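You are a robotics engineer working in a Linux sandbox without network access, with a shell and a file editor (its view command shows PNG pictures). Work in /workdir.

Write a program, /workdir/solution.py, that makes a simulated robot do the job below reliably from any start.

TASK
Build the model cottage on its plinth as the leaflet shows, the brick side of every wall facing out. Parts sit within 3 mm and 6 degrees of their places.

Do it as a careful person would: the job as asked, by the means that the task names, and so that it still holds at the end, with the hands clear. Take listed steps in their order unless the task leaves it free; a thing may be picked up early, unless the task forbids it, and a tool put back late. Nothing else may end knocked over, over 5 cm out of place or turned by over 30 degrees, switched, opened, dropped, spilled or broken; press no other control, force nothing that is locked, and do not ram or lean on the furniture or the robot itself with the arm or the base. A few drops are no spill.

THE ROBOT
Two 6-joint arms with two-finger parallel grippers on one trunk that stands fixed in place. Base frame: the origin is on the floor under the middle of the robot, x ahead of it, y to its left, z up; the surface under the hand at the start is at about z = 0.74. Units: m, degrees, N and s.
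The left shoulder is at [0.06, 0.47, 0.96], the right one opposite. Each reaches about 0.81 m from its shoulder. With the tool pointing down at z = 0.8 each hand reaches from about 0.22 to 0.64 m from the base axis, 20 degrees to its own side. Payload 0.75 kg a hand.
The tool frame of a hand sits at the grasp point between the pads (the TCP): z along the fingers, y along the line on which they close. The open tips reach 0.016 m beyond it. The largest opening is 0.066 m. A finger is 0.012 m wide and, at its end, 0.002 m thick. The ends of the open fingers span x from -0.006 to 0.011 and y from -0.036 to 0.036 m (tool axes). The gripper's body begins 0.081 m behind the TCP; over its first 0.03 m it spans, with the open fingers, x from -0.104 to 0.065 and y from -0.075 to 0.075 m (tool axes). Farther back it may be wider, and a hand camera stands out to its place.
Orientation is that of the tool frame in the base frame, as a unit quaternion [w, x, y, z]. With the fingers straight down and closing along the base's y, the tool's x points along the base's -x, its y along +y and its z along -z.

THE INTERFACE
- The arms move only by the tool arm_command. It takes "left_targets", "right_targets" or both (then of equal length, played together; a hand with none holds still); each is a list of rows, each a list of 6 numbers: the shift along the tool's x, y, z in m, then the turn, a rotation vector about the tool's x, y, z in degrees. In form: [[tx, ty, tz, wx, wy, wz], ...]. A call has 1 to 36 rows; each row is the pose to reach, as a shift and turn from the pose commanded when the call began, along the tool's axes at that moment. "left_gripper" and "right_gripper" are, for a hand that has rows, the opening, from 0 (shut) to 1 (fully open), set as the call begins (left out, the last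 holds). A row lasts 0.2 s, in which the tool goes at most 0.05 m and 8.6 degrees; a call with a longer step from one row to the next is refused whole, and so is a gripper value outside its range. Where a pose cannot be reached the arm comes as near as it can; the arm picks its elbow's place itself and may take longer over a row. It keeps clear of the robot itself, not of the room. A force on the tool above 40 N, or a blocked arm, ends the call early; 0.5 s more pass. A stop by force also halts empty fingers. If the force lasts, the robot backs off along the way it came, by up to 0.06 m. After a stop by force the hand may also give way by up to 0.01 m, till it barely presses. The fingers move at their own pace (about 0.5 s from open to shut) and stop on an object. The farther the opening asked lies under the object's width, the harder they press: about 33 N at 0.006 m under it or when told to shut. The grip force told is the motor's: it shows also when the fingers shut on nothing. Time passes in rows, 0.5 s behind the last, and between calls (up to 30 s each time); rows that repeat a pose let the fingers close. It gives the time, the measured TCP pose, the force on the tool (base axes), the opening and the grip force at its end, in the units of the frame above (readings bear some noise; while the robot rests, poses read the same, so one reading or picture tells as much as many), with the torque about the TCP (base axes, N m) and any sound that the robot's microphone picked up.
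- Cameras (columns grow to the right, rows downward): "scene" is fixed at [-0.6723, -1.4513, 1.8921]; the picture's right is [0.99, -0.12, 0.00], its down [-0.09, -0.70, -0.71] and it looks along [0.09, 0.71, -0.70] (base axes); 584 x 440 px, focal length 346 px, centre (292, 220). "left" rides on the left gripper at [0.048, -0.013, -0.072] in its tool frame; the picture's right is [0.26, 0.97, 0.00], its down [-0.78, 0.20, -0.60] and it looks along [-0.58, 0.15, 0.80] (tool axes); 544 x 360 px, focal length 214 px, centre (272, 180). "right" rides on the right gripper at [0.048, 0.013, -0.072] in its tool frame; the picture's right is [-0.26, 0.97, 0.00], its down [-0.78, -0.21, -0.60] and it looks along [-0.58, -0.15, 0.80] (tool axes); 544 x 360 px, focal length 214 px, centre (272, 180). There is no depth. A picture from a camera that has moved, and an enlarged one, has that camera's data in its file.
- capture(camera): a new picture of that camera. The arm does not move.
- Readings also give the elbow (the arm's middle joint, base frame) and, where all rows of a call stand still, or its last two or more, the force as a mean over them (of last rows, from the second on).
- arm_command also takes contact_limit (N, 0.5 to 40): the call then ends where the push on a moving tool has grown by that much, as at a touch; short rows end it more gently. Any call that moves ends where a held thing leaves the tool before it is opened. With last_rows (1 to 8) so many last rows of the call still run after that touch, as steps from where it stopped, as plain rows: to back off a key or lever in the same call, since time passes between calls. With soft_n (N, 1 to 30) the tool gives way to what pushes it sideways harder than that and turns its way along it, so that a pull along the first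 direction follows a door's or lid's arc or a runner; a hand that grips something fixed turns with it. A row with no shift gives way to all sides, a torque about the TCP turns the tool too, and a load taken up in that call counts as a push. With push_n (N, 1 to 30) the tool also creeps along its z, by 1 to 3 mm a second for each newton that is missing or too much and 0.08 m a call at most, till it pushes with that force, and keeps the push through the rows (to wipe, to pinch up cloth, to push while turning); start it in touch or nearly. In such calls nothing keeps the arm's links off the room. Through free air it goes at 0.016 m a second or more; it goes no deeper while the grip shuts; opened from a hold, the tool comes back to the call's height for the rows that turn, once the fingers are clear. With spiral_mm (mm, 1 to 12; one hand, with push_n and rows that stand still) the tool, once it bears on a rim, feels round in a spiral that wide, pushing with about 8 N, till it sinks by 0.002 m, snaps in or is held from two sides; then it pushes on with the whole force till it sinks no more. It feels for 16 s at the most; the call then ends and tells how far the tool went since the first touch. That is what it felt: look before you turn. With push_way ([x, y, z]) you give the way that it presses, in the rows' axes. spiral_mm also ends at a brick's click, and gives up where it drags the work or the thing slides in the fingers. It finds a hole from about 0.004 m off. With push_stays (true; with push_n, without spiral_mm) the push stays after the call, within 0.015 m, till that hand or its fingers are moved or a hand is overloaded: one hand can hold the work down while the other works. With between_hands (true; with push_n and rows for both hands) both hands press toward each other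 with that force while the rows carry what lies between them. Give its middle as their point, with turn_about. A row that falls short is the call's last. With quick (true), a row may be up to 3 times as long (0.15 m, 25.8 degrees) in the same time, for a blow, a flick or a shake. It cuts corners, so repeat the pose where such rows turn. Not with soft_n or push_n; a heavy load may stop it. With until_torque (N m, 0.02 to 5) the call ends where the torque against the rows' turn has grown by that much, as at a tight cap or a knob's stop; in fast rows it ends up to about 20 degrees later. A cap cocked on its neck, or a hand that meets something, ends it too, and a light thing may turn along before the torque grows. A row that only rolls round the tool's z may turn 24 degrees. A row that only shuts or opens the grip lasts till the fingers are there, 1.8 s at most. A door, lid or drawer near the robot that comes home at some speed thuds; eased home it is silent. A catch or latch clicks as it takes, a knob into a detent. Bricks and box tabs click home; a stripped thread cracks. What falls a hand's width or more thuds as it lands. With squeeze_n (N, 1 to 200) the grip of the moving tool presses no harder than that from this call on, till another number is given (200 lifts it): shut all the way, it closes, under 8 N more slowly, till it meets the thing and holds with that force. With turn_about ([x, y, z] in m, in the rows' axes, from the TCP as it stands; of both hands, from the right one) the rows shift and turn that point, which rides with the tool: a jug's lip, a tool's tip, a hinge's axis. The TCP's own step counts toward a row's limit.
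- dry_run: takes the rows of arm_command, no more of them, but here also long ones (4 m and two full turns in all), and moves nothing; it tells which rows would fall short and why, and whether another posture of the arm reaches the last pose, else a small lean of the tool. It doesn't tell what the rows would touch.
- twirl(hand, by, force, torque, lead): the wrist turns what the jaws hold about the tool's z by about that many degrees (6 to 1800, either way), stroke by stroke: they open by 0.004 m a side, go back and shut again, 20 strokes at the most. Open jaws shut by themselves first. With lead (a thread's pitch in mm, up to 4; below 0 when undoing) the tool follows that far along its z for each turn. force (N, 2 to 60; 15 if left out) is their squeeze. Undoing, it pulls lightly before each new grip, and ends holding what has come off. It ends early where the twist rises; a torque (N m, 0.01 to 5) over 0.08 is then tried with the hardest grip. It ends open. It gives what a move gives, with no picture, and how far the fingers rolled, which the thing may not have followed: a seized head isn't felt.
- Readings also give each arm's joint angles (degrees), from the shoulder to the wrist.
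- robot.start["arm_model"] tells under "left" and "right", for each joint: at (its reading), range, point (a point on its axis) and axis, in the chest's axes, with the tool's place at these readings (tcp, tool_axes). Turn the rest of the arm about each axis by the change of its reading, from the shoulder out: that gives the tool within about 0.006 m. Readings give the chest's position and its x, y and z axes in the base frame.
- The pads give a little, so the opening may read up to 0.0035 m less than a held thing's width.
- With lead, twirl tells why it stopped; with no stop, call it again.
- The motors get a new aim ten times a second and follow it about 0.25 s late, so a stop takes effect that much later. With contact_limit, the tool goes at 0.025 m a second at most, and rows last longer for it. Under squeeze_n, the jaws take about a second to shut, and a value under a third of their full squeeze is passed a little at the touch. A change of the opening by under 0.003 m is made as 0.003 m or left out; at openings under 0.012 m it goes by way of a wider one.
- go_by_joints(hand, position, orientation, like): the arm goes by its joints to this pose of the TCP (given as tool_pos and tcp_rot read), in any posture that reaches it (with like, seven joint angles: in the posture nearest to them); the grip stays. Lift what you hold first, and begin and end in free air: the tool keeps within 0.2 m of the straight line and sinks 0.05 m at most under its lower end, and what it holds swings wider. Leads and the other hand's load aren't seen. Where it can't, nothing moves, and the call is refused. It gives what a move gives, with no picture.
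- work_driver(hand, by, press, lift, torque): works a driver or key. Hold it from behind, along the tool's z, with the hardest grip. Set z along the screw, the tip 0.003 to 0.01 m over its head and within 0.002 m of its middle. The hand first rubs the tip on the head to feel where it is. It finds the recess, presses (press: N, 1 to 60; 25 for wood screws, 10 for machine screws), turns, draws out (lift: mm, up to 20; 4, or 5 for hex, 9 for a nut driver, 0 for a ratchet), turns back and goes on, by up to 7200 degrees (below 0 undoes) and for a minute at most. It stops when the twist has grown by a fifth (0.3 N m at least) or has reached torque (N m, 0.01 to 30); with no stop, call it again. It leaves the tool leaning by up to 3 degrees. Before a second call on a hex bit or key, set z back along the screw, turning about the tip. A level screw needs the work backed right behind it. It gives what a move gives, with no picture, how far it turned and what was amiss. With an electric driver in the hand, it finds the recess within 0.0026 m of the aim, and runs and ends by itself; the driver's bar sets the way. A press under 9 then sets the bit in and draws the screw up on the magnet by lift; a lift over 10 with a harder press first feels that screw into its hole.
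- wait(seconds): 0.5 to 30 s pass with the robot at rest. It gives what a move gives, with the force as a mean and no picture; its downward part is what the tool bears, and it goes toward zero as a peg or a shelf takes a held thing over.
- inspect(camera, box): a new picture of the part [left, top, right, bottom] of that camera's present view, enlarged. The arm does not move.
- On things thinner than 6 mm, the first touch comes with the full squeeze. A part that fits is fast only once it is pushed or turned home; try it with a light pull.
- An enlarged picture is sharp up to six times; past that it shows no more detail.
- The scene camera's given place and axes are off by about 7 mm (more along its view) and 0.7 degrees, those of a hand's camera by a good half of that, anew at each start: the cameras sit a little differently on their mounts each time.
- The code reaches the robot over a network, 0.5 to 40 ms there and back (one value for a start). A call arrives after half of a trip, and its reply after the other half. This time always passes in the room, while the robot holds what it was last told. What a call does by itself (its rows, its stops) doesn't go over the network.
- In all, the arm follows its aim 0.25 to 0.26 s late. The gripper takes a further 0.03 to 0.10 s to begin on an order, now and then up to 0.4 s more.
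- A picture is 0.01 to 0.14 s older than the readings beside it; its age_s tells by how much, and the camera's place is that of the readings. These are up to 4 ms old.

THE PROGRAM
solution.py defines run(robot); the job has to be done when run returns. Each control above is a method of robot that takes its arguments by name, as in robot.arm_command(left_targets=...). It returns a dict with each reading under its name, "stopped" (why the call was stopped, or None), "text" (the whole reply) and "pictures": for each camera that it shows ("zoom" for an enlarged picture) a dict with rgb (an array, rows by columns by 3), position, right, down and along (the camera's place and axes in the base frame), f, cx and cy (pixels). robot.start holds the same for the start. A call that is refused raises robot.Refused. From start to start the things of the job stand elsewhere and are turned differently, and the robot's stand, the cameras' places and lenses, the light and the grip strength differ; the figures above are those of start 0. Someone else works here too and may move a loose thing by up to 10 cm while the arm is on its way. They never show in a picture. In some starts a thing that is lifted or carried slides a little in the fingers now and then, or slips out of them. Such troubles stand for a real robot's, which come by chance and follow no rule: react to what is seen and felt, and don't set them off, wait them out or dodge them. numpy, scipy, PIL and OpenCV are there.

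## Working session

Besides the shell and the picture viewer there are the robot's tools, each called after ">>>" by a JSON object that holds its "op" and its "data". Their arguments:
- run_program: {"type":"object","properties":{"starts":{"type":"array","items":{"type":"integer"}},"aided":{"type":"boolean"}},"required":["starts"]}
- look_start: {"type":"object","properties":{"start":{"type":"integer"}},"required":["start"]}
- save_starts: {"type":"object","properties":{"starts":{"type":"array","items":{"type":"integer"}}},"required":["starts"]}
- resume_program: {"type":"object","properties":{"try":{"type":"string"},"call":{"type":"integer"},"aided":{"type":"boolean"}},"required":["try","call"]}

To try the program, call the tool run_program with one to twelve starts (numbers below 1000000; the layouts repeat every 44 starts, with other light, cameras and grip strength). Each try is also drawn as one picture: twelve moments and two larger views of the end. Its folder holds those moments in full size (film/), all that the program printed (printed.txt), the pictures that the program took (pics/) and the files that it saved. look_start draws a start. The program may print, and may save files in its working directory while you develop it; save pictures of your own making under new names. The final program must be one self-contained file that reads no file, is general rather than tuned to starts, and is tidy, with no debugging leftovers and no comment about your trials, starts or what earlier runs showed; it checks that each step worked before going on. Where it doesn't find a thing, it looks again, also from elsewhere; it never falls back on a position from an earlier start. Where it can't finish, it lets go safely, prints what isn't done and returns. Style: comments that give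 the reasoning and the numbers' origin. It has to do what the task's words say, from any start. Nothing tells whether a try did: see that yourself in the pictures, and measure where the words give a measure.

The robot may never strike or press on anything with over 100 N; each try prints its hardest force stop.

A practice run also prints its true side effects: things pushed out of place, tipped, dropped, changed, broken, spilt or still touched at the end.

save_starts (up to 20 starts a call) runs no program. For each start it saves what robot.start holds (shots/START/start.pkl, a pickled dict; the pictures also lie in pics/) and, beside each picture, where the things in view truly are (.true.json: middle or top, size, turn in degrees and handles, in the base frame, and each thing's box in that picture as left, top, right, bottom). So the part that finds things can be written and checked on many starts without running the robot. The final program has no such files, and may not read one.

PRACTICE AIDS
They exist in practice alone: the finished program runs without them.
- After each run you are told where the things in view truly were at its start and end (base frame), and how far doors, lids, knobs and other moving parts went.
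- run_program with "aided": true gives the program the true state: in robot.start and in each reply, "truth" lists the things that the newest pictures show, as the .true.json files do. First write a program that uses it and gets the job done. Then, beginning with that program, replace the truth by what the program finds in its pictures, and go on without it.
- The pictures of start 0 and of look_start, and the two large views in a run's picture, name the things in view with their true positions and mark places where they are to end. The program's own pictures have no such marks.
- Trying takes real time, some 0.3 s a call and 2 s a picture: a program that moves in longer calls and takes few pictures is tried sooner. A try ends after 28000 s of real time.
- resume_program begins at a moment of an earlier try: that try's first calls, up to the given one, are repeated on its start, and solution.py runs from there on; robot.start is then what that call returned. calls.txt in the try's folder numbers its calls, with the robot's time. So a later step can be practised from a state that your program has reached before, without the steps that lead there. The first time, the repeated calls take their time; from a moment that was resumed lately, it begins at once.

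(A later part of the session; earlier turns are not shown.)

```bash
cd /workdir; cat src/c_kit.py src/c_robot.py
```

```text
from b_shape import *  # DEV

# ----------------------------------------------------------------------------
# The kit, in millimetres, as measured in close pictures. A part's z = 0 is the level
# of the plinth's top when it is built in; its front (bricks, door knob) faces -y.
# ----------------------------------------------------------------------------
TABLE = 0.74
PLINTH_TOP = TABLE + 0.026
PIER_SOCKETS = [(-65, -26), (65, -26), (65, 64), (-65, 64)]
STACK_SOCKET, DOOR_SLOT, LAMP_HOLE = (30, 19), (-22, -18.4), (88.5, -68)
FLOOR, PATH = ((-65, 65), (-26, 64)), ((-37, -1), (-86, -26))
HOLES = [((x - u, x + u), (y - v, y + v)) for (x, y), u, v in
         [(p, 10.5, 10.5) for p in PIER_SOCKETS + [STACK_SOCKET]] + [(DOOR_SLOT, 17.7, 4.2), (LAMP_HOLE, 6, 6)]]
COURSE, BRICK, JOINT, RELIEF = 9, 21, 0.7, 0.7     # half a joint; how far bricks stand proud
QUARTERS = [rot(EZ * k * np.pi / 2).round() for k in range(4)]


def within(x, y, areas, by=0.0):
    return np.any([(u[0] - by < x) & (x < u[1] + by) & (v[0] - by < y) & (y < v[1] + by) for u, v in areas], 0)


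def plinth_shape():
    """Origin: the middle of the top; x to the right and y away, seen from the door."""
    s = Shape(6)
    s.box((-105, 105), (-86, 86), (-26, 0))
    for x, y in HOLES[:-1]:
        s.outline(level(x, y, 0), EZ, -BRIGHTER)
    s.outline(circle(*LAMP_HOLE, 0, 6), EZ, -BRIGHTER)
    for a, b, side in (((-53, -26), (53, -26), EY), ((-53, 64), (53, 64), -EY),
                       ((-65, -14), (-65, 52), EX), ((65, -14), (65, 52), -EX)):
        s.edge(a + (0,), b + (0,), EZ, side=side, tone=WARMER)
    s.patch(level(*FLOOR, 0), EZ, "floor", lambda p: not within(p[0], p[1], HOLES, 2))
    s.patch(level((-105, 105), (-86, 86), 0), EZ, "cobble", lambda p: not within(p[0], p[1], HOLES + [FLOOR, PATH], 5))
    for row in range(14):
        y = -86 + (row + 0.5) * 172 / 14
        for x in np.arange(-96 - 9 * (row % 2), 106, 18):
            for side, half in ((EX, 8.4), (-EX, 8.4), (EY, 5.55), (-EY, 5.55)):
                p = np.array([x, y, 0]) - side * half
                if abs(p[0]) < 103 and abs(p[1]) < 84 and not within(p[0], p[1], HOLES + [FLOOR], 2.5):
                    way = np.cross(EZ, side)
                    s.edge(p - way, p + way, EZ, side=side, tone=BRIGHTER, fine=True)
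    return s.finish()


def add_courses(s, x, y, rows, turn):
    """The level joints on a column's side."""
    s.patch(panel(x, y, (0, rows * COURSE)) @ turn.T, turn @ -EY, "brick")
    for row in range(rows):
        face = panel((x[0] + 1, x[1] - 1), y - RELIEF, (row * COURSE + JOINT, (row + 1) * COURSE - JOINT))
        s.outline(face @ turn.T, turn @ -EY, BRICKIER, fine=True, skip=(1, 3) + (0,) * (row == 0) + (2,) * (row == rows - 1))


def add_tenon(s, depth):
    s.solid(box_corners((-9, 9), (-9, 9), (-depth, 0)))
    s.creases(level((-9, 9), (-9, 9), 1.5 - depth), (0, 0, depth - 1.5), ends=(0,), material="tenon")
    s.patch(level((-9, 9), (-9, 9), -depth), -EZ, "tenon")


def pier_shape():
    """The grooves face +x and +y, as on the front left corner."""
    s = Shape(3.5)
    half, groove, back, mouth, top = 11.3, 3.55, 6, 5.65, 72
    for x, y in (((-half, back), (-half, back)), ((groove, half), (groove, half)),
                 ((-half, half), (-half, -groove)), ((-half, -groove), (-half, half))):
        s.solid(box_corners(x, y, (0, top)))
    add_tenon(s, 15)
    out = half + RELIEF / 2
    for turn, swap in ((QUARTERS[0], [0, 1, 2]), (QUARTERS[3], [1, 0, 2])):
        add_courses(s, (-half, half), -half, 8, turn)
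        add_courses(s, (-half, -groove) if swap[0] == 0 else (groove, half), -half, 8, QUARTERS[1 + swap[0]])

        def edge(a, b, *faces):
            s.edge(*(np.array(v, float)[swap] for v in (a, b) + faces))

        edge((-half, -out, top), (half, -out, top), -EY, EZ)
        edge((-half, -out, 0), (half, -out, 0), -EY, -EZ)
        edge((out, -out, 0), (out, -out, top), EX, -EY)
        edge((out, -half, 0), (out, -groove, 0), EX, -EZ)
        edge((half, groove, 0), (half, half, 0), EX, -EZ)
        edge((out, -half, top), (out, -mouth, top), EX, EZ)
        edge((half, mouth, top), (half, half, top), EX, EZ)
        edge((out, -groove - 0.3, 0), (out, -groove - 0.3, top - 4), EX, EY)
        edge((half, groove, 0), (half, groove, top - 4), EX, -EY)
        rim = np.array([(half, -mouth, top), (back - 0.7, -mouth, top), (back - 0.7, mouth, top), (half, mouth, top)])
        s.outline(rim[:, swap], EZ, ANY, skip=(3,))
        s.patch(np.array([(half, -3, 0), (half, half, 0), (half, half, top), (half, -3, top)])[:, swap], EX[swap], "mortar")
    s.edge((-out, -out, 0), (-out, -out, top), -EX, -EY)
    s.edge((half, half, 0), (half, half, top), EX, EY)
    s.patch(level((-half, back), (-half, back), top), EZ, "mortar")
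    return s.finish()


def add_bricks(s, half, rows, gaps):
    """Running bond from the left on the front of a wall; `gaps` are left bare."""
    def bare(x, z):
        return abs(x) > (half(z) if callable(half) else half) or bool(gaps) and within(x, z, gaps)

    left = -(half(rows[0] * COURSE) if callable(half) else half)
    s.patch(panel((left, -left), -3, (rows[0] * COURSE, rows[1] * COURSE)), -EY, "brick", lambda p: not bare(p[0], p[2]))
    for row in range(*rows):
        z = (row + 0.5) * COURSE
        for x in np.arange(left + BRICK / 2 * (1 - row % 2), -left + BRICK / 2, BRICK):
            for dx, dz, side in [(dx, sign * 3.8, -sign * EZ) for dx in (-5, 5) for sign in (-1, 1)] + [(-9.8, 0, EX), (9.8, 0, -EX)]:
                p, way = np.array([x + dx, -3.5, z + dz]), np.cross(EY, side)
                if not any(bare(p[0] + k * side[0], p[2] + k * side[2]) for k in (-2, 2)) and p[2] > 1:
                    s.edge(p - way, p + way, -EY, side=side, tone=BRICKIER, fine=True)


def add_window(s, x):
    s.outline(panel((x - 12.4, x + 12.4), -3.9, (26.7, 54)), -EY, BRIGHTER)
    for u, z in itertools.product((x - 5.6, x + 5.6), (34.1, 46.7)):
        s.outline(panel((u - 4.4, u + 4.4), -3.8, (z - 4.95, z + 4.95)), -EY, -BRIGHTER, fine=True)
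    return (x - 12.5, x + 12.5), (26.5, 54.5)


def add_slab(s, outline, field, plastered):
    """A wall's outline (x, z), the ends of its brickwork, and the plaster on its back."""
    s.creases([(x, 3, z) for x, z in outline], (0, -6, 0), material="mortar")
    for sign in (-1, 1):
        s.edge((sign * (field - JOINT), -3.3, 0), (sign * (field - JOINT), -3.3, 72), -EY, side=-sign * EX, tone=BRICKIER)
    back = panel((-field, field), 3.2, (plastered, 72))
    s.outline(back, EY, BRIGHTER, skip=(0,) * (plastered == 0) + (2,) * (len(outline) != 9))
    s.patch(back, EY, "plaster")


def wall_shape(doorway):
    s = Shape(5)
    x = 58.5
    if doorway:
        for u, z in (((-x, -36.2), (0, 72)), ((-7.8, x), (0, 72)), ((-37, -7), (54, 72))):
            s.solid(box_corners(u, (-3, 3), z))
        add_slab(s, [(-x, 0), (-36.2, 0), (-36.2, 54), (-7.8, 54), (-7.8, 0), (x, 0), (x, 72), (-x, 72)], 52.5, 54)
        s.patch(panel((-x, x), 3, (0, 54)), EY, "mortar", lambda p: not -36 < p[0] < -8)
        gaps = [((-36, -8), (-1, 54)), add_window(s, 23.5)]
    else:
        s.solid(box_corners((-x, x), (-3, 3), (0, 72)))
        add_slab(s, [(-x, 0), (x, 0), (x, 72), (-x, 72)], 52.5, 0)
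        gaps = [(u, (row * COURSE, (row + 1) * COURSE)) for row, u in
                enumerate([(0, 21), (-10.5, 10.5), (-21, 21), (-31.5, 31.5), (-21, 42)], 3)]
        s.patch(panel((-x, x), -3, (0, 72)), -EY, "mortar", lambda p: within(p[0], p[2], gaps))
        for u, z in gaps:
            s.outline(panel(u, -3.3, z), -EY, -BRICKIER, skip=(0, 2))
    add_bricks(s, 52.5, (0, 8), gaps + [((-x, x), (72, 80))])
    return s.finish()


def gable_shape():
    s = Shape(5)
    x, eaves, apex = 38.5, 54.5, 121
    head = [(eaves, 72), (eaves, 74), (0, apex), (-eaves, 74), (-eaves, 72)]
    s.solid(box_corners((-x, x), (-3, 3), (0, 72)))
    s.solid([(u, y, z) for u, z in head for y in (-3, 3)])
    add_slab(s, [(-x, 0), (x, 0), (x, 72)] + head + [(-x, 72)], 32.5, 0)

    def half(z):
        return min(eaves, (apex - z) * eaves / 47)

    s.patch(panel((-eaves, eaves), 3, (72, apex)), EY, "mortar", lambda p: abs(p[0]) < half(p[2]))
    add_bricks(s, 32.5, (0, 8), [add_window(s, 0)])
    add_bricks(s, half, (8, 13), [])
    return s.finish()


def door_shape():
    s = Shape(3)
    s.box((-16, 16), (-2.5, 2.5), (-10, 58), "green")
    for x, z in itertools.product(((-9.8, -2), (2, 9.8)), ((5, 22), (28, 49.5))):
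        s.outline(panel(x, -2.8, z), -EY, BRIGHTER, fine=True)
    s.outline(circle(10.5, 25, -3.5, 1.4, 6)[:, [0, 2, 1]], -EY, WARMER, fine=True)
    return s.finish()


def stack_shape():
    s = Shape(4)
    s.box((-10.5, 10.5), (-10.5, 10.5), (0, 153))
    s.patch(level((-10.3, 10.3), (-10.3, 10.3), 153), EZ, "mortar")
    for turn in QUARTERS:
        add_courses(s, (-10.3, 10.3), -10.3, 17, turn)
    add_tenon(s, 16)
    s.turned((153, 161), (3.8, 3.8), "tenon", rims=(0,))
    return s.finish()


def lamp_shape():
    s = Shape(3)
    for z, radius, material, rims in (
            ((-15, 0), (4.4, 4.4), "black", (0,)), ((0, 12), (7.8, 7.8), "black", (0,)),
            ((12, 18.5), (7.8, 4), "black", ()), ((18.5, 58.5), (4, 4), "black", ()),
            ((58.5, 74), (6.5, 6.5), "plaster", (0,)), ((74, 75.5), (8.5, 8.5), "black", (0,)),
            ((75.5, 82), (8.5, 1.5), "black", (0,))):
        s.turned(z, radius, material, rims)
    return s.finish()


def pot_shape():
    s = Shape(2)
    s.turned((0, 4.5), (9, 9), "clay", (0,))
    s.turned((4.5, 20), (8, 8), "clay", ())
    s.turned((20, 24), (9, 9), "clay", (0, 1))
    s.outline(circle(0, 0, 24, 4.4, 16), EZ, -BRIGHTER)
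    s.outline(circle(0, 0, 0, 5.4, 16), -EZ, -BRIGHTER)
    s.patch(level((-9, 9), (-9, 9), 24), EZ, "clay", lambda p: 5 < np.hypot(p[0], p[1]) < 9)
    return s.finish()


ROOF_APEX = 56.5      # of the underside, above the lower edge of the eaves


def roof_shape():
    """Origin: in the middle between the lower edges of the eaves."""
    s = Shape(6)
    half, hole, eaves, lip, thick, crest, fin = 86, (17.5, 42.5), 65, (68, 4), 6.5, 72, 5
    slope = ROOF_APEX / eaves
    up, hole_edge = unit([0, slope, 1]), ROOF_APEX + thick - 12.5 * slope
    for sign in (-1, 1):
        def section(y, x):
            return np.array([(x, y, ROOF_APEX - y * slope), (x, eaves, 0), (x, *lip),
                             (x, y, ROOF_APEX + thick - y * slope)]) * [1, sign, 1]

        for y, x in ((0, (-half, hole[0])), (0, (hole[1], half)), (12.5, hole)):
            s.solid(np.r_[section(y, x[0]), section(y, x[1])])
        s.creases(section(0, -sign * half), (2 * half * sign, 0, 0), skip=(3,))
        s.patch(np.r_[section(8, -half)[2:], section(8, half)[:1:-1]], up * [1, sign, 1], "slate",
                lambda p: not (hole[0] < p[0] < hole[1] and abs(p[1]) < 13))
        s.patch(np.r_[section(0, -half)[:2], section(0, half)[1::-1]], -up * [1, sign, 1], "black")
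        foot = ROOF_APEX + thick - fin * slope
        rim = np.array([(hole[0], fin, foot), (hole[0], 12.5, hole_edge), (hole[1], 12.5, hole_edge), (hole[1], fin, foot)])
        s.outline(rim * [1, sign, 1], up * [1, sign, 1], ANY, skip=(3,))
        for x in ((-half, hole[0]), (hole[1], half)):
            s.edge((x[0], sign * fin, foot), (x[1], sign * fin, foot), sign * EY, side=EZ, tone=WARMER)
            if sign > 0:
                ridge = [(fin, foot), (fin, crest - 2.4), (fin - 2.2, crest), (2.2 - fin, crest), (-fin, crest - 2.4), (-fin, foot)]
                s.solid([(u, y, z) for u in x for y, z in ridge])
                s.creases([(x[0], y, z) for y, z in ridge], (x[1] - x[0], 0, 0), skip=(5,), material="clay")
    return s.finish()


def board_shape(rails):
    """Origin: on the table under the middle. Rails: x, y, height, and the holes in them."""
    s = Shape(9)
    s.box((-125, 125), (-145, 145), (0, 8), "wood", ends=(1,))
    for x, y, height, holes in rails:
        s.box(x, y, (8, height), "wood", ends=(1,))
        for u, v, a, b in holes:
            s.outline(level((u - a, u + a), (v - b, v + b), height), EZ, -BRIGHTER)
    return s.finish()


PIER_RACK = [(85, y) for y in (-108, -36, 36, 108)]
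WALL_RACK = {"doorway wall": -115, "weathered wall": -50, "first gable": 25, "second gable": 100}
SHAPES = {
    "plinth": plinth_shape(), "pier": pier_shape(), "doorway wall": wall_shape(True),
    "weathered wall": wall_shape(False), "gable": gable_shape(), "door": door_shape(), "stack": stack_shape(),
    "lamp post": lamp_shape(), "pot": pot_shape(), "roof": roof_shape(),
    "wall board": board_shape([((68, 102), (-130, 130), 26, [(x, y, 11, 11) for x, y in PIER_RACK])] + [
        ((-117, 21), (y - 12, y + 12), 30, [(-48, y, 41 if "gable" in name else 61, 5.5)]) for name, y in WALL_RACK.items()]),
    "roof board": board_shape([((-119, 119), (-102, -68), 26, [(-85, -85, 17.7, 4.2)])])}


def site(x, y, yaw=0, z=0):
    return upright(x * MM, y * MM, z * MM, yaw * DEG)


# The leaflet's steps: the parts of a step, and their places on the plinth. Like parts may swap.
# Door and stack are one step there; the door comes first, as the stack would be in the hand's way.
# For the same reason the back piers come before the front ones.
STEPS = [
    (["door"], [site(*DOOR_SLOT)]),
    (["stack"], [site(*STACK_SOCKET)]),
    ([f"pier {k + 1}" for k in range(4)], [site(*PIER_SOCKETS[k], 90 * k) for k in (2, 3, 1, 0)]),
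    (["first gable", "second gable"], [site(-65, 19, -90), site(65, 19, 90)]),
    (["doorway wall"], [site(0, -26)]),
    (["weathered wall"], [site(0, 64, 180)]),
    (["roof"], [site(0, 19, 0, 121 - ROOF_APEX)]),
    (["lamp post"], [site(*LAMP_HOLE)]),
    (["pot"], [site(*STACK_SOCKET, 0, 153)])]
from c_kit import *  # DEV


def block_shape(*bodies):
    s = Shape()
    for corners in bodies:
        s.solid(corners)
    return s.finish()


@functools.lru_cache(maxsize=None)
def hand_shape(side, opening):
    """A hand in the tool's axes, its fingers so many whole millimetres apart; measured in
    pictures from the other hand."""
    finger = (np.r_[box_corners((-3, 7), (0, 2), (16,)), box_corners((-18, 19), (4, 21.5), (-30,)),
                    box_corners((-27, 27), (5, 28), (-52,))],
              box_corners((12, 32), (5, 26), (-55, -39)), np.r_[box_corners((-25, 25), (4, 28), (-60, -52)),
                                                               box_corners((-17, 17), (4, 28), (-76,))])
    lens = np.array([55, -14 if side == "left" else 14, -81])
    return block_shape(
        *((corners + [0, opening / 2, 0]) * [1, sign, 1] for corners in finger for sign in (1, -1)),
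        np.r_[box_corners((-18, 18), (-76, 76), (-98, -74)), box_corners((-24, 24), (-25, 25), (-98, -80))],  # rail
        box_corners((-70, 16), (-23, 23), (-136, -85)),                                      # motor
        box_corners((-23, 23), (-23, 23), (-13, 13)) @ rot(EY * 25 * DEG).T + [-86, 0, -117],  # idle camera
        box_corners((-9, 9), (-9, 9), (-9, 9)) @ rot(EY * -36 * DEG).T + lens,               # camera
        box_corners((25, 50), (lens[1] - 4, lens[1] + 4), (-90, -78)),                       # its stalk
        np.r_[circle(0, 0, -132, 38, 8), circle(0, 0, -230, 38, 8)])                         # wrist


FOREARM_SHAPE = block_shape(np.r_[circle(0, 0, -30, 36, 8), circle(0, 0, 300, 36, 8)])
# The table, and the robot's own platform and mast (base axes).
SURROUNDINGS = block_shape(box_corners((100, 1500), (-1200, 1200), (600, 1000 * TABLE)),
                           box_corners((-300, 140), (-560, 560), (600, 980)),
                           box_corners((-300, 100), (-130, 130), (980, 1900)))
# What stands round the kit is kept clear of with a good margin: the leaflet, which leans on its
# stand behind it, and low things at either side. Origin: on the table midway between the two boards.
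OUTSKIRTS = block_shape(np.r_[box_corners((215, 480), (-275, 235), (0,)), box_corners((310, 480), (-275, 235), (290,))],
                        box_corners((-150, 480), (-800, -440), (0, 50)), box_corners((-150, 480), (520, 800), (0, 50)))
```

```bash
cd /workdir; cat src/d_fit.py src/e_kinematics.py
```

```text
from b_shape import *  # DEV

# ----------------------------------------------------------------------------
# Fitting poses to the edges in pictures
# ----------------------------------------------------------------------------


class View:
    """A picture, the frame (a key of the fit's poses) that its camera rides on, and the shape
    of the hand in that frame."""

    def __init__(self, picture, frame, mount, hand=None):
        self.frame, self.mount, self.hand = frame, mount, hand
        self.rgb = np.asarray(picture["rgb"])
        self.f = picture["f"]
        self.centre = np.array([picture["cx"], picture["cy"]]) - 0.5    # pixel middles count
        self.size = np.array(self.rgb.shape[1::-1])
        # Logarithms make contrasts independent of the light; the floor keeps grain in the dark down.
        floor = 4 + 0.08 * float(self.rgb.mean())
        self.log = np.log(cv2.GaussianBlur(self.rgb.astype(np.float32), (0, 0), 0.7) + floor)

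    def camera(self, poses):
        return poses[self.frame] @ self.mount

    def project(self, camera, points):
        local = (points - camera[:3, 3]) @ camera[:3, :3]
        depth = np.maximum(local[..., 2], 1e-3)
        return local[..., :2] * (self.f / depth)[..., None] + self.centre, depth

    def inside(self, pixels, border=3):
        return ((pixels > border) & (pixels < self.size - 1 - border)).all(-1)

    def gradient(self, camera, points, normals):
        """How a point's picture moves along its normal when the point moves (px per m)."""
        local = (points - camera[:3, 3]) @ camera[:3, :3]
        slope = -(normals * local[:, :2]).sum(1) / local[:, 2]
        return (np.c_[normals, slope] * (self.f / local[:, 2])[:, None]) @ camera[:3, :3].T


def unhidden(eyes, points, bodies, grow, owner=None):
    """Which points none of the bodies [(name, shape, pose)] hides. They count as grown by so
    much, as their places are unsure; not so the one that the points lie on."""
    free = np.ones(len(points), bool)
    for name, shape, T in bodies if len(points) else ():
        back = inv(T)
        local_eyes, local = apply(back, eyes), apply(back, points)
        if shape.bounds.hides(local_eyes, local, max(grow, 0)).any() or shape.bounds.near(local_eyes):
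            for solid in shape.solids:
                free &= ~solid.hides(local_eyes, local, -0.4 * MM if name == owner else grow)
    return free


def edge_points(shape, eye, sharpness):
    """The edge points that face an eye (shape's axes): place, way, marked side, tone. Fine edges
    count where a millimetre on their face covers enough of the picture (`sharpness`: focal length)."""
    E = shape.edges
    distance = np.linalg.norm(eye - E[:, 0], axis=1)
    sight = (eye - E[:, 0]) / distance[:, None]
    facing = np.maximum((sight * E[:, 4]).sum(1), (sight * E[:, 5]).sum(1))
    flat = (E[:, 4] == E[:, 5]).all(1)
    across = np.abs((cross(sight, E[:, 1]) * E[:, 2]).sum(1))
    keep = facing > np.where(flat, 0.15, 0.0)      # a pattern seen at under 9 degrees is a blur
    keep &= ~shape.fine | (sharpness * across * MM / distance > 0.5)
    found = [E[keep, :4]]
    for z, radius, slope in shape.rounds:      # the outline of bodies turned about z
        c = (radius + slope * (eye[2] - z)) / max(np.hypot(eye[0], eye[1]), 1e-6)
        for sign in (-1, 1):
            angle = np.arctan2(eye[1], eye[0]) + sign * np.arccos(np.clip(c, -1, 1))
            out = np.c_[np.cos(angle), np.sin(angle), 0 * angle]
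            found.append(np.stack([out * radius[:, None] + z[:, None] * EZ, unit(out * slope + EZ), -out,
                                   0 * out], 1)[np.abs(c) < 0.95])
    return np.concatenate(found)


class Trace:
    """The edge points of one thing in one view, and the contrast across each of them."""

    def __init__(self, view, name, bodies, poses, most, fine):
        self.view, self.name = view, name
        camera, T = view.camera(poses), poses[name]
        E = edge_points(bodies[name], apply(inv(T), camera[:3, 3]), view.f * fine)
        E = E[view.inside(view.project(camera, apply(T, E[:, 0]))[0])]
        if len(E) > 2 * most:
            E = E[RANDOM.permutation(len(E))[:2 * most]]
        about = [(n, shape, poses[n]) for n, shape in {**bodies, view.frame: view.hand}.items() if shape]
        E = E[unhidden(camera[:3, 3], apply(T, E[:, 0]), about, 1.2 * MM, name)]
        if len(E) > most:
            E = E[RANDOM.permutation(len(E))[:most]]
        self.E = E

    def lay(self, poses):
        """Pixels of the points, and the unit normals there toward the marked side."""
        view, T = self.view, poses[self.name]
        camera = view.camera(poses)
        pixels, ahead, aside = (view.project(camera, apply(T, self.E[:, 0] + d))[0]
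                                for d in (0, self.E[:, 1] * 1e-4, self.E[:, 2] * 1e-4))
        normals = unit(ahead - pixels)[:, ::-1] * [1, -1]
        return pixels, normals * np.where((normals * (aside - pixels)).sum(1) < 0, -1, 1)[:, None]

    def measure(self, poses, reach):
        """Reads the contrast along every normal, `reach` pixels each way, and finds its peaks."""
        self.pixels, self.normals = self.lay(poses)
        steps = np.arange(-reach - 2, reach + 3)
        line = self.pixels[:, None] + steps[:, None] * self.normals[:, None]
        along = (self.normals[:, ::-1] * [1, -1])[:, None]
        profile = sum(cv2.remap(self.view.log, (line + k * along).astype(np.float32), None, cv2.INTER_LINEAR,
                                borderMode=cv2.BORDER_REPLICATE) for k in (-1.5, 0, 1.5)) / 3
        change = profile[:, 2:] - profile[:, :-2]
        tone = self.E[:, 3]
        known = tone.any(1)[:, None]
        contrast = np.where(known, np.einsum("nsc,nc->ns", change, tone), 0.7 * np.linalg.norm(change, axis=2))
        before, here, after = contrast[:, :-2], contrast[:, 1:-1], contrast[:, 2:]
        peak = (here >= before) & (here > after) & (here > 0.025)
        self.offsets = steps[2:-2] + np.where(peak, 0.5 * (before - after), 0) / np.where(
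            peak, before + after - 2 * here, -1)
        # Strength saturates, so that a faint edge in the shade counts nearly like one in the sun;
        # a ripple beside a much stronger edge counts less.
        strongest = cv2.dilate(np.abs(here).astype(np.float32), np.ones((1, 7), np.uint8))
        self.strength = np.where(peak, here / (np.abs(here) + 0.06 + 0.25 * strongest) / 0.8, 0)

    def best_edges(self, moved, width):
        """For points that have moved so far along their normals (one row of them each): the way
        to the best edge within about `width` pixels, and its weight."""
        gaps = self.offsets[:, None] - moved[:, :, None]
        votes = self.strength[:, None] / (1 + (gaps / width) ** 2) ** 2
        best = votes.argmax(2)[:, :, None]
        return [np.take_along_axis(w, best, 2)[:, :, 0] for w in (gaps, votes)]

    def pull(self, poses, width):
        """The points, their pixels per metre, the ways to their edges and the weights of these."""
        view = self.view
        camera = view.camera(poses)
        points = apply(poses[self.name], self.E[:, 0])
        moved = ((view.project(camera, points)[0] - self.pixels) * self.normals).sum(1)
        gap, weight = self.best_edges(moved[:, None], width)
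        return points, view.gradient(camera, points, self.normals), gap[:, 0], weight[:, 0]


def skew(v):
    return np.array([[0, -v[2], v[1]], [v[2], 0, -v[0]], [-v[1], v[0], 0]])


def variance(gradient, width):
    """Neighbouring points err alike, so each counts as good to a pixel and 0.25 mm only."""
    return max(1.0, width / 2) ** 2 + (gradient ** 2).sum(1) * (0.25 * MM) ** 2


class Fit:
    """Gauss-Newton fit of the poses of hands and things to pictures and to what is known beforehand.

    priors: name -> (parent or None, pose in the parent, six deviations along the pose's own axes).
    A frame without a prior stays where it is. bodies: name -> shape."""

    def __init__(self, views, poses, priors, bodies, traced, most=350):
        self.views, self.poses, self.priors, self.bodies = views, dict(poses), priors, bodies
        self.traced, self.most = traced, most
        self.slot = {name: slice(6 * i, 6 * i + 6) for i, name in enumerate(priors)}
        self.traces, self.cov = [], None

    def trace(self, fine):
        traces = (Trace(v, n, self.bodies, self.poses, self.most, fine) for v in self.views for n in self.traced)
        self.traces = [t for t in traces if len(t.E) >= 4]

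    def prior_terms(self):
        n = 6 * len(self.slot)
        H, g, cost = np.zeros((n, n)), np.zeros(n), 0.0
        for name, (parent, mean, sigma) in self.priors.items():
            T = self.poses[name]
            expected = mean if parent is None else self.poses[parent] @ mean
            J = np.zeros((6, n))
            J[:, self.slot[name]] = np.eye(6)
            if parent in self.slot:
                J[:, self.slot[parent]] = -np.eye(6)
                J[3:, self.slot[parent]][:, :3] = skew(T[:3, 3] - self.poses[parent][:3, 3])
            W = np.kron(np.eye(2), expected[:3, :3].T) / sigma[:, None]
            J, r = W @ J, W @ change_to(T, expected)
            H, g, cost = H + J.T @ J, g + J.T @ r, cost + r @ r
        return H, g, cost

    def jacobian(self, trace, points, gradient):
        J = np.zeros((len(points), 6 * len(self.slot)))
        for frame, sign in ((trace.name, 1), (trace.view.frame, -1)):
            if frame in self.slot:
                J[:, self.slot[frame]] += sign * np.c_[cross(points - self.poses[frame][:3, 3], gradient), gradient]
        return J

    def move(self, change):
        for name, slot in self.slot.items():
            self.poses[name] = nudged(self.poses[name], change[slot])
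        return self

    def settle(self, widths=(2.5, 1.5), fine=True):
        self.trace(fine)
        for width in widths:
            for trace in self.traces:
                trace.measure(self.poses, int(2 * width + 3))
            for _ in range(3):
                H, g, _ = self.prior_terms()
                for trace in self.traces:
                    points, gradient, gap, weight = trace.pull(self.poses, width)
                    J, weight = self.jacobian(trace, points, gradient), weight / variance(gradient, width)
                    H, g = H + J.T @ (J * weight[:, None]), g + J.T @ (weight * gap)
                self.cov = np.linalg.inv(H)
                self.move(self.cov @ g)
        return self

    def hunt(self, starts=150, finalists=4):
        """Settles from many starts at once, since parallel edges make false hollows. The starts run
        on the contrasts read once along the present normals; the best few are then fitted in full."""
        self.trace(fine=False)
        if not self.traces:
            return self.settle()
        H, g, _ = self.prior_terms()
        changes = RANDOM.normal(size=(starts, len(g))) @ np.linalg.cholesky(np.linalg.inv(H)).T
        changes *= np.linspace(0, 1.6, starts)[:, None]
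        terms = []
        for trace in self.traces:
            points = apply(self.poses[trace.name], trace.E[:, 0])
            gradient = trace.view.gradient(trace.view.camera(self.poses), points, trace.lay(self.poses)[1])
            J = self.jacobian(trace, points, gradient)
            reach = int(min(45, np.percentile(np.abs(J @ changes.T), 97) + 5))
            trace.measure(self.poses, reach)
            terms.append((trace, J, gradient, np.arange(-reach - 5, reach + 6)))
        for width, rounds in ((4, 3), (2, 3)):
            tables = [trace.best_edges(steps + np.zeros((len(J), 1)), width) for trace, J, _, steps in terms]
            for _ in range(rounds):
                Hs, gs = H + np.zeros((starts, 1, 1)), g - changes @ H
                score = changes @ g - 0.5 * ((changes @ H) * changes).sum(1)
                for (trace, J, gradient, steps), (gaps, votes) in zip(terms, tables):
                    moved = changes @ J.T
                    at = np.arange(len(J)), np.clip(np.rint(moved).astype(int) - steps[0], 0, len(steps) - 1)
                    weight = votes[at] / variance(gradient, width)
                    Hs = Hs + (weight @ (J[:, :, None] * J[:, None]).reshape(len(J), -1)).reshape(Hs.shape)
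                    gs, score = gs + (weight * (gaps[at] + steps[at[1]] - moved)) @ J, score + votes[at].sum(1)
                changes = changes + np.linalg.solve(Hs, gs[:, :, None])[:, :, 0]
        shifts, chosen = changes @ np.concatenate([J for _, J, _, _ in terms]).T, []
        for i in np.argsort(-score):
            if len(chosen) < finalists and all(np.abs(shifts[i] - shifts[k]).mean() > 2 for k in chosen):
                chosen.append(i)
        fits = [Fit(self.views, self.poses, self.priors, self.bodies, self.traced, self.most).move(changes[i])
                .settle((3,), fine=False).settle() for i in chosen]
        return max(fits, key=Fit.merit)

    def merit(self):
        """The mean support of all things, less what the fit costs against the priors."""
        votes = [self.support(name) for name in self.traced]
        return (sum(s * n for s, n in votes) - 0.5 * self.prior_terms()[2]) / (sum(n for _, n in votes) + 10)

    def support(self, name, frame=None):
        """The share of a thing's edge points that lie on an edge, and how many are in sight."""
        traces = [t for t in self.traces if t.name == name and frame in (None, t.view.frame)]
        if not traces:
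            return 0.0, 0
        weights = np.concatenate([t.pull(self.poses, 1.8)[3] for t in traces])
        return float(weights.mean()), len(weights)

    def deviation(self, name):
        return np.sqrt(np.diag(self.cov)[self.slot[name]])
from a_geometry import *  # DEV

# ----------------------------------------------------------------------------
# The arms. Lengths are those of robot.start["arm_model"]. The left arm counts its
# three roll joints the other way round; here both count like the right one.
# ----------------------------------------------------------------------------
SIDES = ("left", "right")
SHOULDER = {"left": np.array([0.06, 0.47, 0.96]), "right": np.array([0.06, -0.47, 0.96])}
JOINT_SIGN = {"left": np.array([-1, 1, 1, -1, 1, -1]), "right": np.ones(6)}
ELBOW_OFFSET, UPPER_ARM, FOREARM, HAND = 0.05955, 0.3, 0.3, 0.19975


def about(axis, angle):
    """Rotations about y (axis 1) or z (axis 2) for an array of angles."""
    i, j = (2, 0) if axis == 1 else (0, 1)
    R = np.zeros(np.shape(angle) + (3, 3))
    R[..., axis, axis] = 1
    R[..., i, i] = R[..., j, j] = np.cos(angle)
    R[..., j, i] = np.sin(angle)
    R[..., i, j] = -R[..., j, i]
    return R


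def chain(side, q):
    """For joint angles (..., 6): the tool's pose, the joints' axes and points on them."""
    R0 = about(2, q[..., 0])
    R1 = R0 @ about(1, q[..., 1])
    R2 = R0 @ about(1, q[..., 1] + q[..., 2])
    R3 = R2 @ about(2, q[..., 3])
    R4 = R3 @ about(1, q[..., 4])
    elbow = SHOULDER[side] + R1 @ [ELBOW_OFFSET, 0, UPPER_ARM]
    wrist = elbow + FOREARM * R2[..., 2]
    tool = pose(wrist + HAND * R4[..., 2], R4 @ about(2, q[..., 5]))
    shoulder = SHOULDER[side] + 0 * elbow
    axes = np.stack([R0[..., 2], R0[..., 1], R0[..., 1], R2[..., 2], R3[..., 1], R4[..., 2]], -2)
    return tool, axes, np.stack([shoulder, shoulder, elbow, wrist, wrist, wrist], -2)


def forward(side, q):
    return chain(side, np.asarray(q))[0]


def joint_jacobian(side, q):
    tool, axes, points = chain(side, q)
    return np.c_[axes, cross(axes, tool[:3, 3] - points)].T


def inverse(side, T):
    """Joint angles (elbow up, wrist bent forward) for tool poses; NaN where out of reach."""
    wrist = T[..., :3, 3] - HAND * T[..., :3, 2] - SHOULDER[side]
    out, up = np.hypot(wrist[..., 0], wrist[..., 1]), wrist[..., 2]
    span, link = np.hypot(out, up), np.hypot(ELBOW_OFFSET, UPPER_ARM)
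    kink = np.arctan2(ELBOW_OFFSET, UPPER_ARM)
    with np.errstate(invalid="ignore"):
        bend = np.arccos((span ** 2 - link ** 2 - FOREARM ** 2) / (2 * link * FOREARM))
    lift = np.arctan2(out, up) - np.arctan2(FOREARM * np.sin(bend), link + FOREARM * np.cos(bend))
    q0, q1, q2 = np.arctan2(wrist[..., 1], wrist[..., 0]), lift - kink, bend + kink
    M = np.swapaxes(about(2, q0) @ about(1, q1 + q2), -1, -2) @ T[..., :3, :3]
    return np.stack([q0, q1, q2, np.arctan2(M[..., 1, 2], M[..., 0, 2]),
                     np.arccos(np.clip(M[..., 2, 2], -1, 1)), np.arctan2(M[..., 2, 1], -M[..., 2, 0])], -1)


def read_joints(side, reply):
    """The motors' angles. They are told to 0.1 degree only; the places of the elbow and the
    tool, told to 0.1 mm, sharpen them."""
    q = np.delete(reply[side + "_joint angles"], 2) * DEG * JOINT_SIGN[side]
    tool, axes, points = chain(side, q)
    elbow = cross(axes, points[2] - points).T * (np.arange(6) < 2)
    A = np.r_[np.eye(6) / (0.03 * DEG), np.r_[joint_jacobian(side, q)[3:], elbow] / (0.1 * MM)]
    miss = np.r_[reply[side + "_tool_pos"] - tool[:3, 3], reply[side + "_elbow"] - points[2]]
    return q + np.linalg.lstsq(A, np.r_[np.zeros(6), miss / (0.1 * MM)], rcond=None)[0]
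```

```bash
cd /workdir; cat src/f_arm.py src/g_plinth.py src/h_room.py
```

```text
from c_robot import *  # DEV
from d_fit import *  # DEV
from e_kinematics import *  # DEV
from devlog import *  # DEV

# A joint sags in step with the lever of the weight that it bears (per metre), and stops short of its
# aim by its friction, which at the shoulder also grows with that lever. The figures come from moving
# the joints to and fro all over the reach; they leave a scatter of 0.5 mm a move.
SAG = np.array([0, 2.46, 1.19, 3.87, 2.51, 0]) * DEG
FRICTION = np.array([0.14, 0.56, 0.52, 0.18, 0.30, 0.18]) * DEG
LOAD_FRICTION = np.array([0, 1.14, 0, 0, 0, 0]) * DEG
SWING = np.array([0.08, 0, 0.12, 0.2, 0.2, 0.7]) * DEG     # each moves a held part by about 0.8 mm
FULL_OPENING = 0.066
PICTURE = np.array([544, 360])


def opening_of(width):
    return int(round(width / MM))


def camera_of(picture):
    U, _, V = np.linalg.svd(np.stack([picture["right"], picture["down"], picture["along"]], 1))
    return pose(picture["position"], U @ V)


class Arm:
    """One arm. `q` and `tool` are its true angles and pose: the readings plus the offsets found.
    `bias` is what the last look showed to be left of the error; it holds near that place only."""

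    def __init__(self, robot, side):
        self.robot, self.side = robot, side
        self.offsets, self.bias = np.zeros(6), np.eye(4)
        self.take(robot.start)
        self.guess_aim()
        picture = robot.start["pictures"][side]
        self.f = picture["f"]
        self.told_mount = self.mount = inv(forward(side, self.reading)) @ camera_of(picture)

    @property
    def q(self):
        return self.reading + self.offsets

    @property
    def tool(self):
        return self.bias @ forward(self.side, self.q)

    def take(self, reply):
        self.reading = read_joints(self.side, reply)
        self.width = reply[self.side + "_width"]
        self.force = np.array(reply[self.side + "_ft_force"])

    def play(self, q):
        """The joints' sag and friction in a posture."""
        tool, axes, points = chain(self.side, q)
        levers = cross(apply(tool, (0, 0, -0.1)) - points, axes)[:, 2]       # of the hand,
        levers[1] += 0.5 * cross(points[2] - points[1], axes[1])[2]         # and of the elbow at half its weight
        return SAG * levers, FRICTION + LOAD_FRICTION * np.abs(levers)

    def guess_aim(self):
        """Rows count from the motors' aim, which is not told: not at the start, nor after a stop."""
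        self.aim, self.free_moves = self.reading - self.play(self.reading)[0], 0

    def aims(self, path, stride):
        """Aims that take the joints through `path`, each leading by its friction the way it turns."""
        here, aims, lead = self.reading, [self.aim], np.zeros(6)
        for goal in np.asarray(path) - self.offsets:
            way = goal - here
            if (lead * way < -0.1 * DEG).any():     # the motors lag, and would cut the corner
                aims += aims[-1:] * 2
            lead = np.sign(way) * (np.abs(way) > 0.05 * DEG)
            distance, angle = apart(*(forward(self.side, here + way * np.arange(k, k + 8)[:, None] / 8)
                                      for k in (0, 1)))
            rows = 8 * max(distance.max() / stride, angle.max() / min(7.5 * DEG, 200 * DEG * stride))
            for share in np.linspace(0, 1, int(rows) + 2):      # the first only takes up the friction
                sag, friction = self.play(here + share * way)
                aim = here + share * way - sag + lead * friction
                if np.abs(aim - aims[-1]).max() > 1e-5:
                    aims.append(aim)
            here = goal
        return aims[1:] or aims

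    def send(self, aims, **options):
        """Plays aims in calls of 36 rows; returns why the arm was stopped, if it was."""
        for first in range(0, len(aims), 36):
            batch = aims[first:first + 36]
            local = inv(forward(self.side, self.aim)) @ forward(self.side, np.array(batch))
            rows = np.c_[local[:, :3, 3], rotvec(local[:, :3, :3]) / DEG]
            reply = self.robot.arm_command(**{self.side + "_targets": rows.tolist()}, **options)
            self.take(reply)
            self.aim = batch[-1]
            if reply["stopped"]:
                self.guess_aim()
                return reply["stopped"]
        return None

    def follow(self, path, stride=0.03, touching=False, **options):
        """Goes through the true joint angles of `path`, `stride` metres a row at most. In free air,
        what the turning joints leave undone tells how far the aim is misjudged; that is averaged."""
        turning = np.ptp([self.q, *path], axis=0) > 0.2 * DEG
        stopped = self.send(self.aims(path, stride), **options)
        note_move(self, path, touching, stopped)  # DEV
        if not stopped and not touching:
            self.free_moves += 1
            self.aim = self.aim + turning * (self.q - path[-1]) * max(0.3, 1 / self.free_moves)
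        return stopped

    def jiggle(self, goal, size=1.0):
        """Presses on toward a posture with the shoulder while the other joints swing through their
        friction, which otherwise keeps a chamfer from guiding the hand."""
        goal = goal - self.offsets
        sag, friction = self.play(goal)
        leads = hadamard(8)[:, [1, 0, 2, 3, 5, 6]] * (friction + size * SWING)
        return self.send(list(np.repeat(np.r_[leads, [leads.mean(0)]], 2, 0) + goal - sag))

    def grip(self, opening, squeeze=200):
        return self.send([self.aim] * 2, squeeze_n=squeeze,
                         **{self.side + "_gripper": float(np.clip(opening / FULL_OPENING, 0, 1))})

    def picture(self, points=None):
        """A new picture; with `points`, enlarged so that it just holds them (six times at most)."""
        if points is None:
            picture = self.robot.capture(camera=self.side)["pictures"][self.side]
        else:
            local = apply(inv(self.tool @ self.mount), points)
            pixels = np.clip(local[:, :2] / np.maximum(local[:, 2:], 0.02) * self.f + PICTURE / 2, 0, PICTURE)
            size = PICTURE * np.clip((np.ptp(pixels, axis=0) / PICTURE).max() * 1.1, 1 / 6, 1)
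            corner = np.clip((pixels.min(0) + pixels.max(0) - size) / 2, 0, PICTURE - size)
            box = [int(round(v)) for v in np.r_[corner, corner + size]]
            picture = self.robot.inspect(camera=self.side, box=box)["pictures"]["zoom"]
        # The arm creeps at rest; the picture tells where it is now.
        now = change_to(forward(self.side, self.reading), camera_of(picture) @ inv(self.told_mount))
        J = joint_jacobian(self.side, self.reading) / spread(0.01, 0.1)[:, None]
        self.reading = self.reading + np.linalg.solve(J.T @ J + np.eye(6) / (0.1 * DEG) ** 2,
                                                      J.T @ (now / spread(0.01, 0.1)))
        return View(picture, self.side, self.mount, hand_shape(self.side, opening_of(self.width)))


def calibrate(arms, sightings, plinth):
    """Finds the joints' offsets, the cameras' mounts and the plinth's place that explain all
    sightings: (side, readings, plinth in the camera's axes, covariance). Returns the plinth's
    pose and each sighting's misfit in standard deviations."""
    scale = np.r_[np.tile(np.r_[np.full(6, 3 * DEG), spread(0.5, 4)], 2), 0.1, 0.1, 1]
    sides = np.array([SIDES.index(s[0]) for s in sightings])
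    readings, seen = (np.array([s[k] for s in sightings]) for k in (1, 2))
    # Offsets and mounts explain the hand's pose to about 0.2 degree and 0.6 mm.
    whiten = np.array([np.linalg.inv(np.linalg.cholesky(s[3] + np.diag(spread(0.2, 0.6) ** 2))) for s in sightings])

    def unpack(x):
        x = x * scale
        found = [(x[12 * i:12 * i + 6], nudged(arms[side].told_mount, x[12 * i + 6:12 * i + 12]))
                 for i, side in enumerate(SIDES)]
        return found, upright(plinth[0, 3] + x[24], plinth[1, 3] + x[25], plinth[2, 3], yaw_of(plinth) + x[26])

    def misfit(x):
        found, place = unpack(x)
        cameras = np.zeros_like(seen)
        for i, (offsets, mount) in enumerate(found):
            cameras[sides == i] = forward(SIDES[i], readings[sides == i] + offsets) @ mount
        return np.r_[(whiten @ change_to(place, cameras @ seen)[:, :, None]).ravel(), x]

    rough = least_squares(misfit, np.zeros(27), max_nfev=6)
    result = least_squares(misfit, rough.x, loss="soft_l1", f_scale=2.0, max_nfev=15)
    found, place = unpack(result.x)
    for side, (offsets, mount) in zip(SIDES, found):
        arms[side].offsets, arms[side].mount = offsets, mount
    return place, np.sqrt((result.fun[:-27].reshape(-1, 6) ** 2).mean(1))
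from f_arm import *  # DEV
from c_kit import *  # DEV



def plinth_guesses(view, camera, count=6):
    """Poses of the plinth, best first, from a top view of the table in 4 mm cells: a warm floor
    and path in cold cobbles, and dark holes. Correlation makes it independent of the light."""
    cell, n = 4, 200
    x, y = np.meshgrid(np.arange(-102, 103, cell), np.arange(-84, 85, cell))
    hole = within(x, y, HOLES)
    warmth = np.where(within(x, y, [FLOOR]), 1, 0.5 * within(x, y, [PATH])) * ~hole + 0.4 * hole
    template = np.dstack([warmth, -0.8 * hole]).astype(np.float32)
    picture = np.dstack([view.log[..., 0] - view.log[..., 2], 0.5 * view.log.mean(2)])
    u, v = np.meshgrid(np.arange(n) - n / 2, np.arange(n) - n / 2)
    found = []
    # An uncalibrated camera may be 6 degrees off, which makes the plinth look a tenth larger or smaller.
    for z, yaw in itertools.product((-0.03, 0, 0.03), np.arange(0, 360, 6) * DEG):
        T = upright(0.47, 0, PLINTH_TOP + z, yaw)
        pixels = view.project(camera, apply(T, np.dstack([u, v, 0 * u]) * cell * MM))[0].astype(np.float32)
        top = cv2.remap(picture, pixels, None, cv2.INTER_LINEAR, borderValue=picture.mean((0, 1)).tolist())
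        _, score, _, at = cv2.minMaxLoc(cv2.matchTemplate(top, template, cv2.TM_CCOEFF_NORMED))
        middle = (np.array(at) + (np.array(x.shape[::-1]) - 1) / 2 - n / 2) * cell * MM
        found.append((score, T @ upright(*middle, 0)))
    return [T for _, T in sorted(found, key=lambda f: -f[0])[:count]]


def sight_plinth(view, tool, guess, slack):
    """Fits the plinth to one picture, first without the cobbles, whose pattern repeats."""
    fit = Fit([view], {view.frame: tool, "plinth": guess}, {"plinth": (None, guess, slack)},
              {"plinth": SHAPES["plinth"]}, ["plinth"], 600)
    return fit.settle((10, 7, 5, 3, 2), fine=False).settle((2.5, 1.5, 1.5))
from f_arm import *  # DEV

# ----------------------------------------------------------------------------
# Moving about without touching anything
# ----------------------------------------------------------------------------
OTHER = dict(zip(SIDES, SIDES[::-1]))
DOWN = np.diag([-1.0, 1, -1])
# The joints' ranges less a margin. The elbow stays bent by 15 degrees, as a stretched arm
# is hard to steer, and the wrist by 18, as its two roll joints would line up.
LOWEST = np.array([-110, -60, 26, -168, 18, -168]) * DEG
HIGHEST = np.array([110, 66, 150, 168, 121, 168]) * DEG
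EFFORT = np.array([1.5, 1.5, 1.2, 0.6, 0.6, 0.35])      # how much a joint's turning counts in a way's length
HOME = {side: inverse(side, pose((0.24, y, 1.10), DOWN)) for side, y in zip(SIDES, (0.56, -0.56))}


class Trouble(Exception):
    """A step did not work; the message says what was seen or felt."""


def allowed(Q):
    """Within the ranges; the bulky side of the hand must not fold back against the forearm."""
    folded = Q[..., 4] + 22 * DEG * np.maximum(0, -np.cos(Q[..., 5])) > HIGHEST[4]
    return ((Q > LOWEST) & (Q < HIGHEST)).all(-1) & ~folded


def strain(Q):
    """A cost for postures near full stretch, a straight wrist or the ends of the ranges."""
    room = np.minimum(Q - LOWEST, HIGHEST - Q) / (np.array([10, 10, 22, 60, 20, 20]) * DEG)
    return (np.clip(1 - room, 0, 1) ** 2).sum(-1)


class Room:
    """The arms, and the things as far as they are known."""

    def __init__(self, robot):
        self.robot = robot
        self.arms = {side: Arm(robot, side) for side in SIDES}
        self.shapes = {"surroundings": SURROUNDINGS}
        self.places = {"surroundings": np.eye(4)}       # things at rest
        self.bases = {}                                 # name -> the board or plinth that it rests on
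        self.held = {}                                  # side -> (name, pose in the tool)
        self.widths = {}                                # side -> the width of that between the pads

    def holder(self, name):
        return next((side for side in self.held if self.held[side][0] == name), None)

    def pose_of(self, name):
        side = self.holder(name)
        return self.arms[side].tool @ self.held[side][1] if side else self.places[name]

    def links(self, side, Q, width):
        """An arm's bodies at many postures: [(name, shape, poses)]."""
        tool, axes, points = chain(side, Q)
        y, z = axes[..., 2, :], axes[..., 3, :]
        return [(side, hand_shape(side, opening_of(width)), tool),
                (side + " forearm", FOREARM_SHAPE, pose(points[..., 2, :], np.stack([cross(y, z), y, z], -1)))]

    def bodies(self, sides=SIDES, without=()):
        """All that is there now, with the given arms and their loads: [(name, shape, pose)]."""
        found = [(name, self.shapes[name], T) for name, T in self.places.items()]
        for side in sides:
            arm = self.arms[side]
            found += [(name, shape, arm.bias @ T) for name, shape, T in self.links(side, arm.q, arm.width)]
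            if side in self.held:
                name, grasp = self.held[side]
                found.append((name, self.shapes[name], arm.tool @ grasp))
        return [body for body in found if body[0] not in without]

    def gaps(self, side, Q, others, width=None, load=None, cap=0.025):
        """How clear an arm, with a load (shape, pose in the tool), stays of other bodies."""
        moving = self.links(side, Q, self.arms[side].width if width is None else width)
        if load:
            moving.append((None, load[0], moving[0][2] @ load[1]))
        return clearance(solids_of(moving), solids_of(others), cap)

    def load(self, side):
        if side in self.held:
            return self.shapes[self.held[side][0]], self.held[side][1]
        return None

    def route(self, side, goal, margin=0.016):
        """Via points from here to a posture, or None: the shortest way through a net of likely
        postures, whose links are checked only when a way uses them."""
        start, others, load = self.arms[side].q, self.bodies([OTHER[side]]), self.load(side)
        ends = np.array([start, goal])
        tools, end_gaps = forward(side, ends), np.maximum(self.gaps(side, ends, others, load=load), 0)
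        nodes = [ends, [HOME[side]]]
        for d in (0.04, 0.09, 0.16):
            nodes += [inverse(side, shifted(tools, EZ * d)), inverse(side, tools @ pose(-EZ * d)),
                      ends - np.array([0, 2.2 * d, 0, 0, 0, 0]), ends + np.array([0, -4 * d, 2.5 * d, 0, 0, 0])]
        nodes = np.concatenate(nodes)
        likely = nodes[np.isfinite(nodes).all(1)]
        a, b = likely[RANDOM.integers(len(likely), size=(2, 70))]
        nodes = np.r_[likely, a + (b - a) * RANDOM.random((70, 6)) + RANDOM.normal(size=(70, 6)) * 6 * DEG]

        def clear(Q):
            # Close to the ends the way need not be clearer than they are.
            away = np.linalg.norm(forward(side, Q)[:, None, :3, 3] - tools[:, :3, 3], axis=2)
            need = np.minimum(margin, (end_gaps - 1.5 * MM + 0.15 * away).min(1))
            return (self.gaps(side, Q, others, load=load, cap=margin) >= need) | (need < 0)

        nodes = nodes[(np.arange(len(nodes)) < 2) | allowed(nodes) & clear(nodes)]
        costs = np.linalg.norm((nodes[:, None] - nodes) * EFFORT, axis=2) + 0.2
        checked = set()
        for _ in range(200):
            total, previous = dijkstra(costs, indices=0, return_predecessors=True)
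            if not np.isfinite(total[1]):
                break
            way = [1]
            while way[0]:
                way.insert(0, previous[way[0]])
            for i, k in set(zip(way, way[1:])) - checked:
                share = np.linspace(0, 1, int(costs[i, k] / 0.025))[:, None]     # about every centimetre
                if not clear(nodes[i] + share * (nodes[k] - nodes[i])).all():
                    costs[i, k] = costs[k, i] = 0
                    break
                checked.add((i, k))
            else:
                return nodes[way[1:]]
        return None

    def go(self, side, goal):
        """Brings an arm to a posture, sending the other one home if it is in the way."""
        way, other = self.route(side, goal), OTHER[side]
        if way is None and np.abs(self.arms[other].q - HOME[other]).max() > 0.1:
            aside = self.route(other, HOME[other])
            if aside is not None:
                self.follow(other, aside)
                way = self.route(side, goal)
        if way is None:
            way = self.route(side, goal, margin=0.007)
        if way is None:
            raise Trouble(f"no free way for the {side} arm")
        self.arms[side].bias = np.eye(4)
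        self.follow(side, way)

    def follow(self, side, path, stride=None, **options):
        stopped = self.arms[side].follow(path, stride or (0.025 if side in self.held else 0.04), **options)
        self.check_load(side)
        if stopped:
            raise Trouble(f"the {side} arm was stopped: {stopped}")

    def line(self, side, goals):
        """The postures along straight ways of the tool from pose to pose."""
        corners, way = inv(self.arms[side].bias) @ [self.arms[side].tool, *goals], []
        for a, b in zip(corners, corners[1:]):
            distance, angle = apart(a, b)
            n = int(max(distance / 0.03, angle / (8 * DEG))) + 1
            way.extend(nudged(a, change_to(a, b) * np.arange(1, n + 1)[:, None] / n))
        path = inverse(side, np.array(way))
        if not ((path > LOWEST - 9 * DEG) & (path < HIGHEST + 4 * DEG)).all():
            raise Trouble(f"a straight move is out of the {side} arm's reach")
        return path

    def slide(self, side, *goals, stride=0.012, touching=False):
        self.follow(side, self.line(side, goals), stride, touching=touching)

    def feel(self, side, *goals, stride=0.005):
        """A slow straight move that may end on something. Friction alone changes the force reading by up to 15 N."""
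        stopped = self.arms[side].follow(self.line(side, goals), stride, touching=True, contact_limit=20)
        self.check_load(side)
        return stopped

    def check_load(self, side):
        """The pads give, so the opening reads up to 3.5 mm less than the width of what is held."""
        if side in self.held:
            name, width = self.held[side][0], self.arms[side].width
            if not -3.6 * MM < width - self.widths[side] < 1.5 * MM:
                raise Trouble(f"the {side} hand's opening reads {width / MM:.1f} mm, which is not the {name}")

    def viewpoints(self, side, points, distance, others, elevation=(25, 90), count=250, margin=0.02):
        """Free postures that aim the camera at points, their cameras, and which points each one sees."""
        arm, n = self.arms[side], 30 * count
        bearing, roll = RANDOM.uniform(-np.pi, np.pi, (2, n))
        R = about(2, bearing) @ about(1, np.pi / 2 + RANDOM.uniform(*elevation, n) * DEG) @ about(2, roll)
        # The fingers leave the picture free from the tool's z axis to 25 degrees beside it.
        turn = R @ about(1, 12 * DEG)
        eyes = (points.min(0) + points.max(0)) / 2 - RANDOM.uniform(*distance, (n, 1)) * R[:, :, 2]
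        Q = inverse(side, pose(eyes - turn @ arm.mount[:3, 3], turn))
        Q = Q[allowed(Q) & (np.abs(Q[:, 3]) < 100 * DEG)][:2 * count]
        Q = Q[self.gaps(side, Q, others, load=self.load(side), cap=margin) >= margin][:count]
        return Q, forward(side, Q) @ arm.mount, self.visible(side, Q, points, others)

    def visible(self, side, Q, points, others):
        """For each posture, which of the points are in the picture and not hidden."""
        arm, tools = self.arms[side], forward(side, Q)
        local = (points - tools[:, None, :3, 3]) @ tools[:, :3, :3]
        seen = (local - arm.mount[:3, 3]) @ arm.mount[:3, :3]
        free = (np.abs(seen[..., :2]) * arm.f < seen[..., 2:] * (PICTURE / 2 - 6)).all(2)
        own = [(side, hand_shape(side, opening_of(arm.width)), np.eye(4))]
        own += [("load", *self.load(side))] if side in self.held else []
        free[free] = unhidden(arm.mount[:3, 3], local[free], own, 2 * MM)
        view, point = np.nonzero(free)
        free[free] = unhidden((tools @ arm.mount)[view, :3, 3], points[point], others, -0.5 * MM)
        return free


def solids_of(bodies):
    return [(solid, T) for _, shape, T in bodies for solid in shape.solids]
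```

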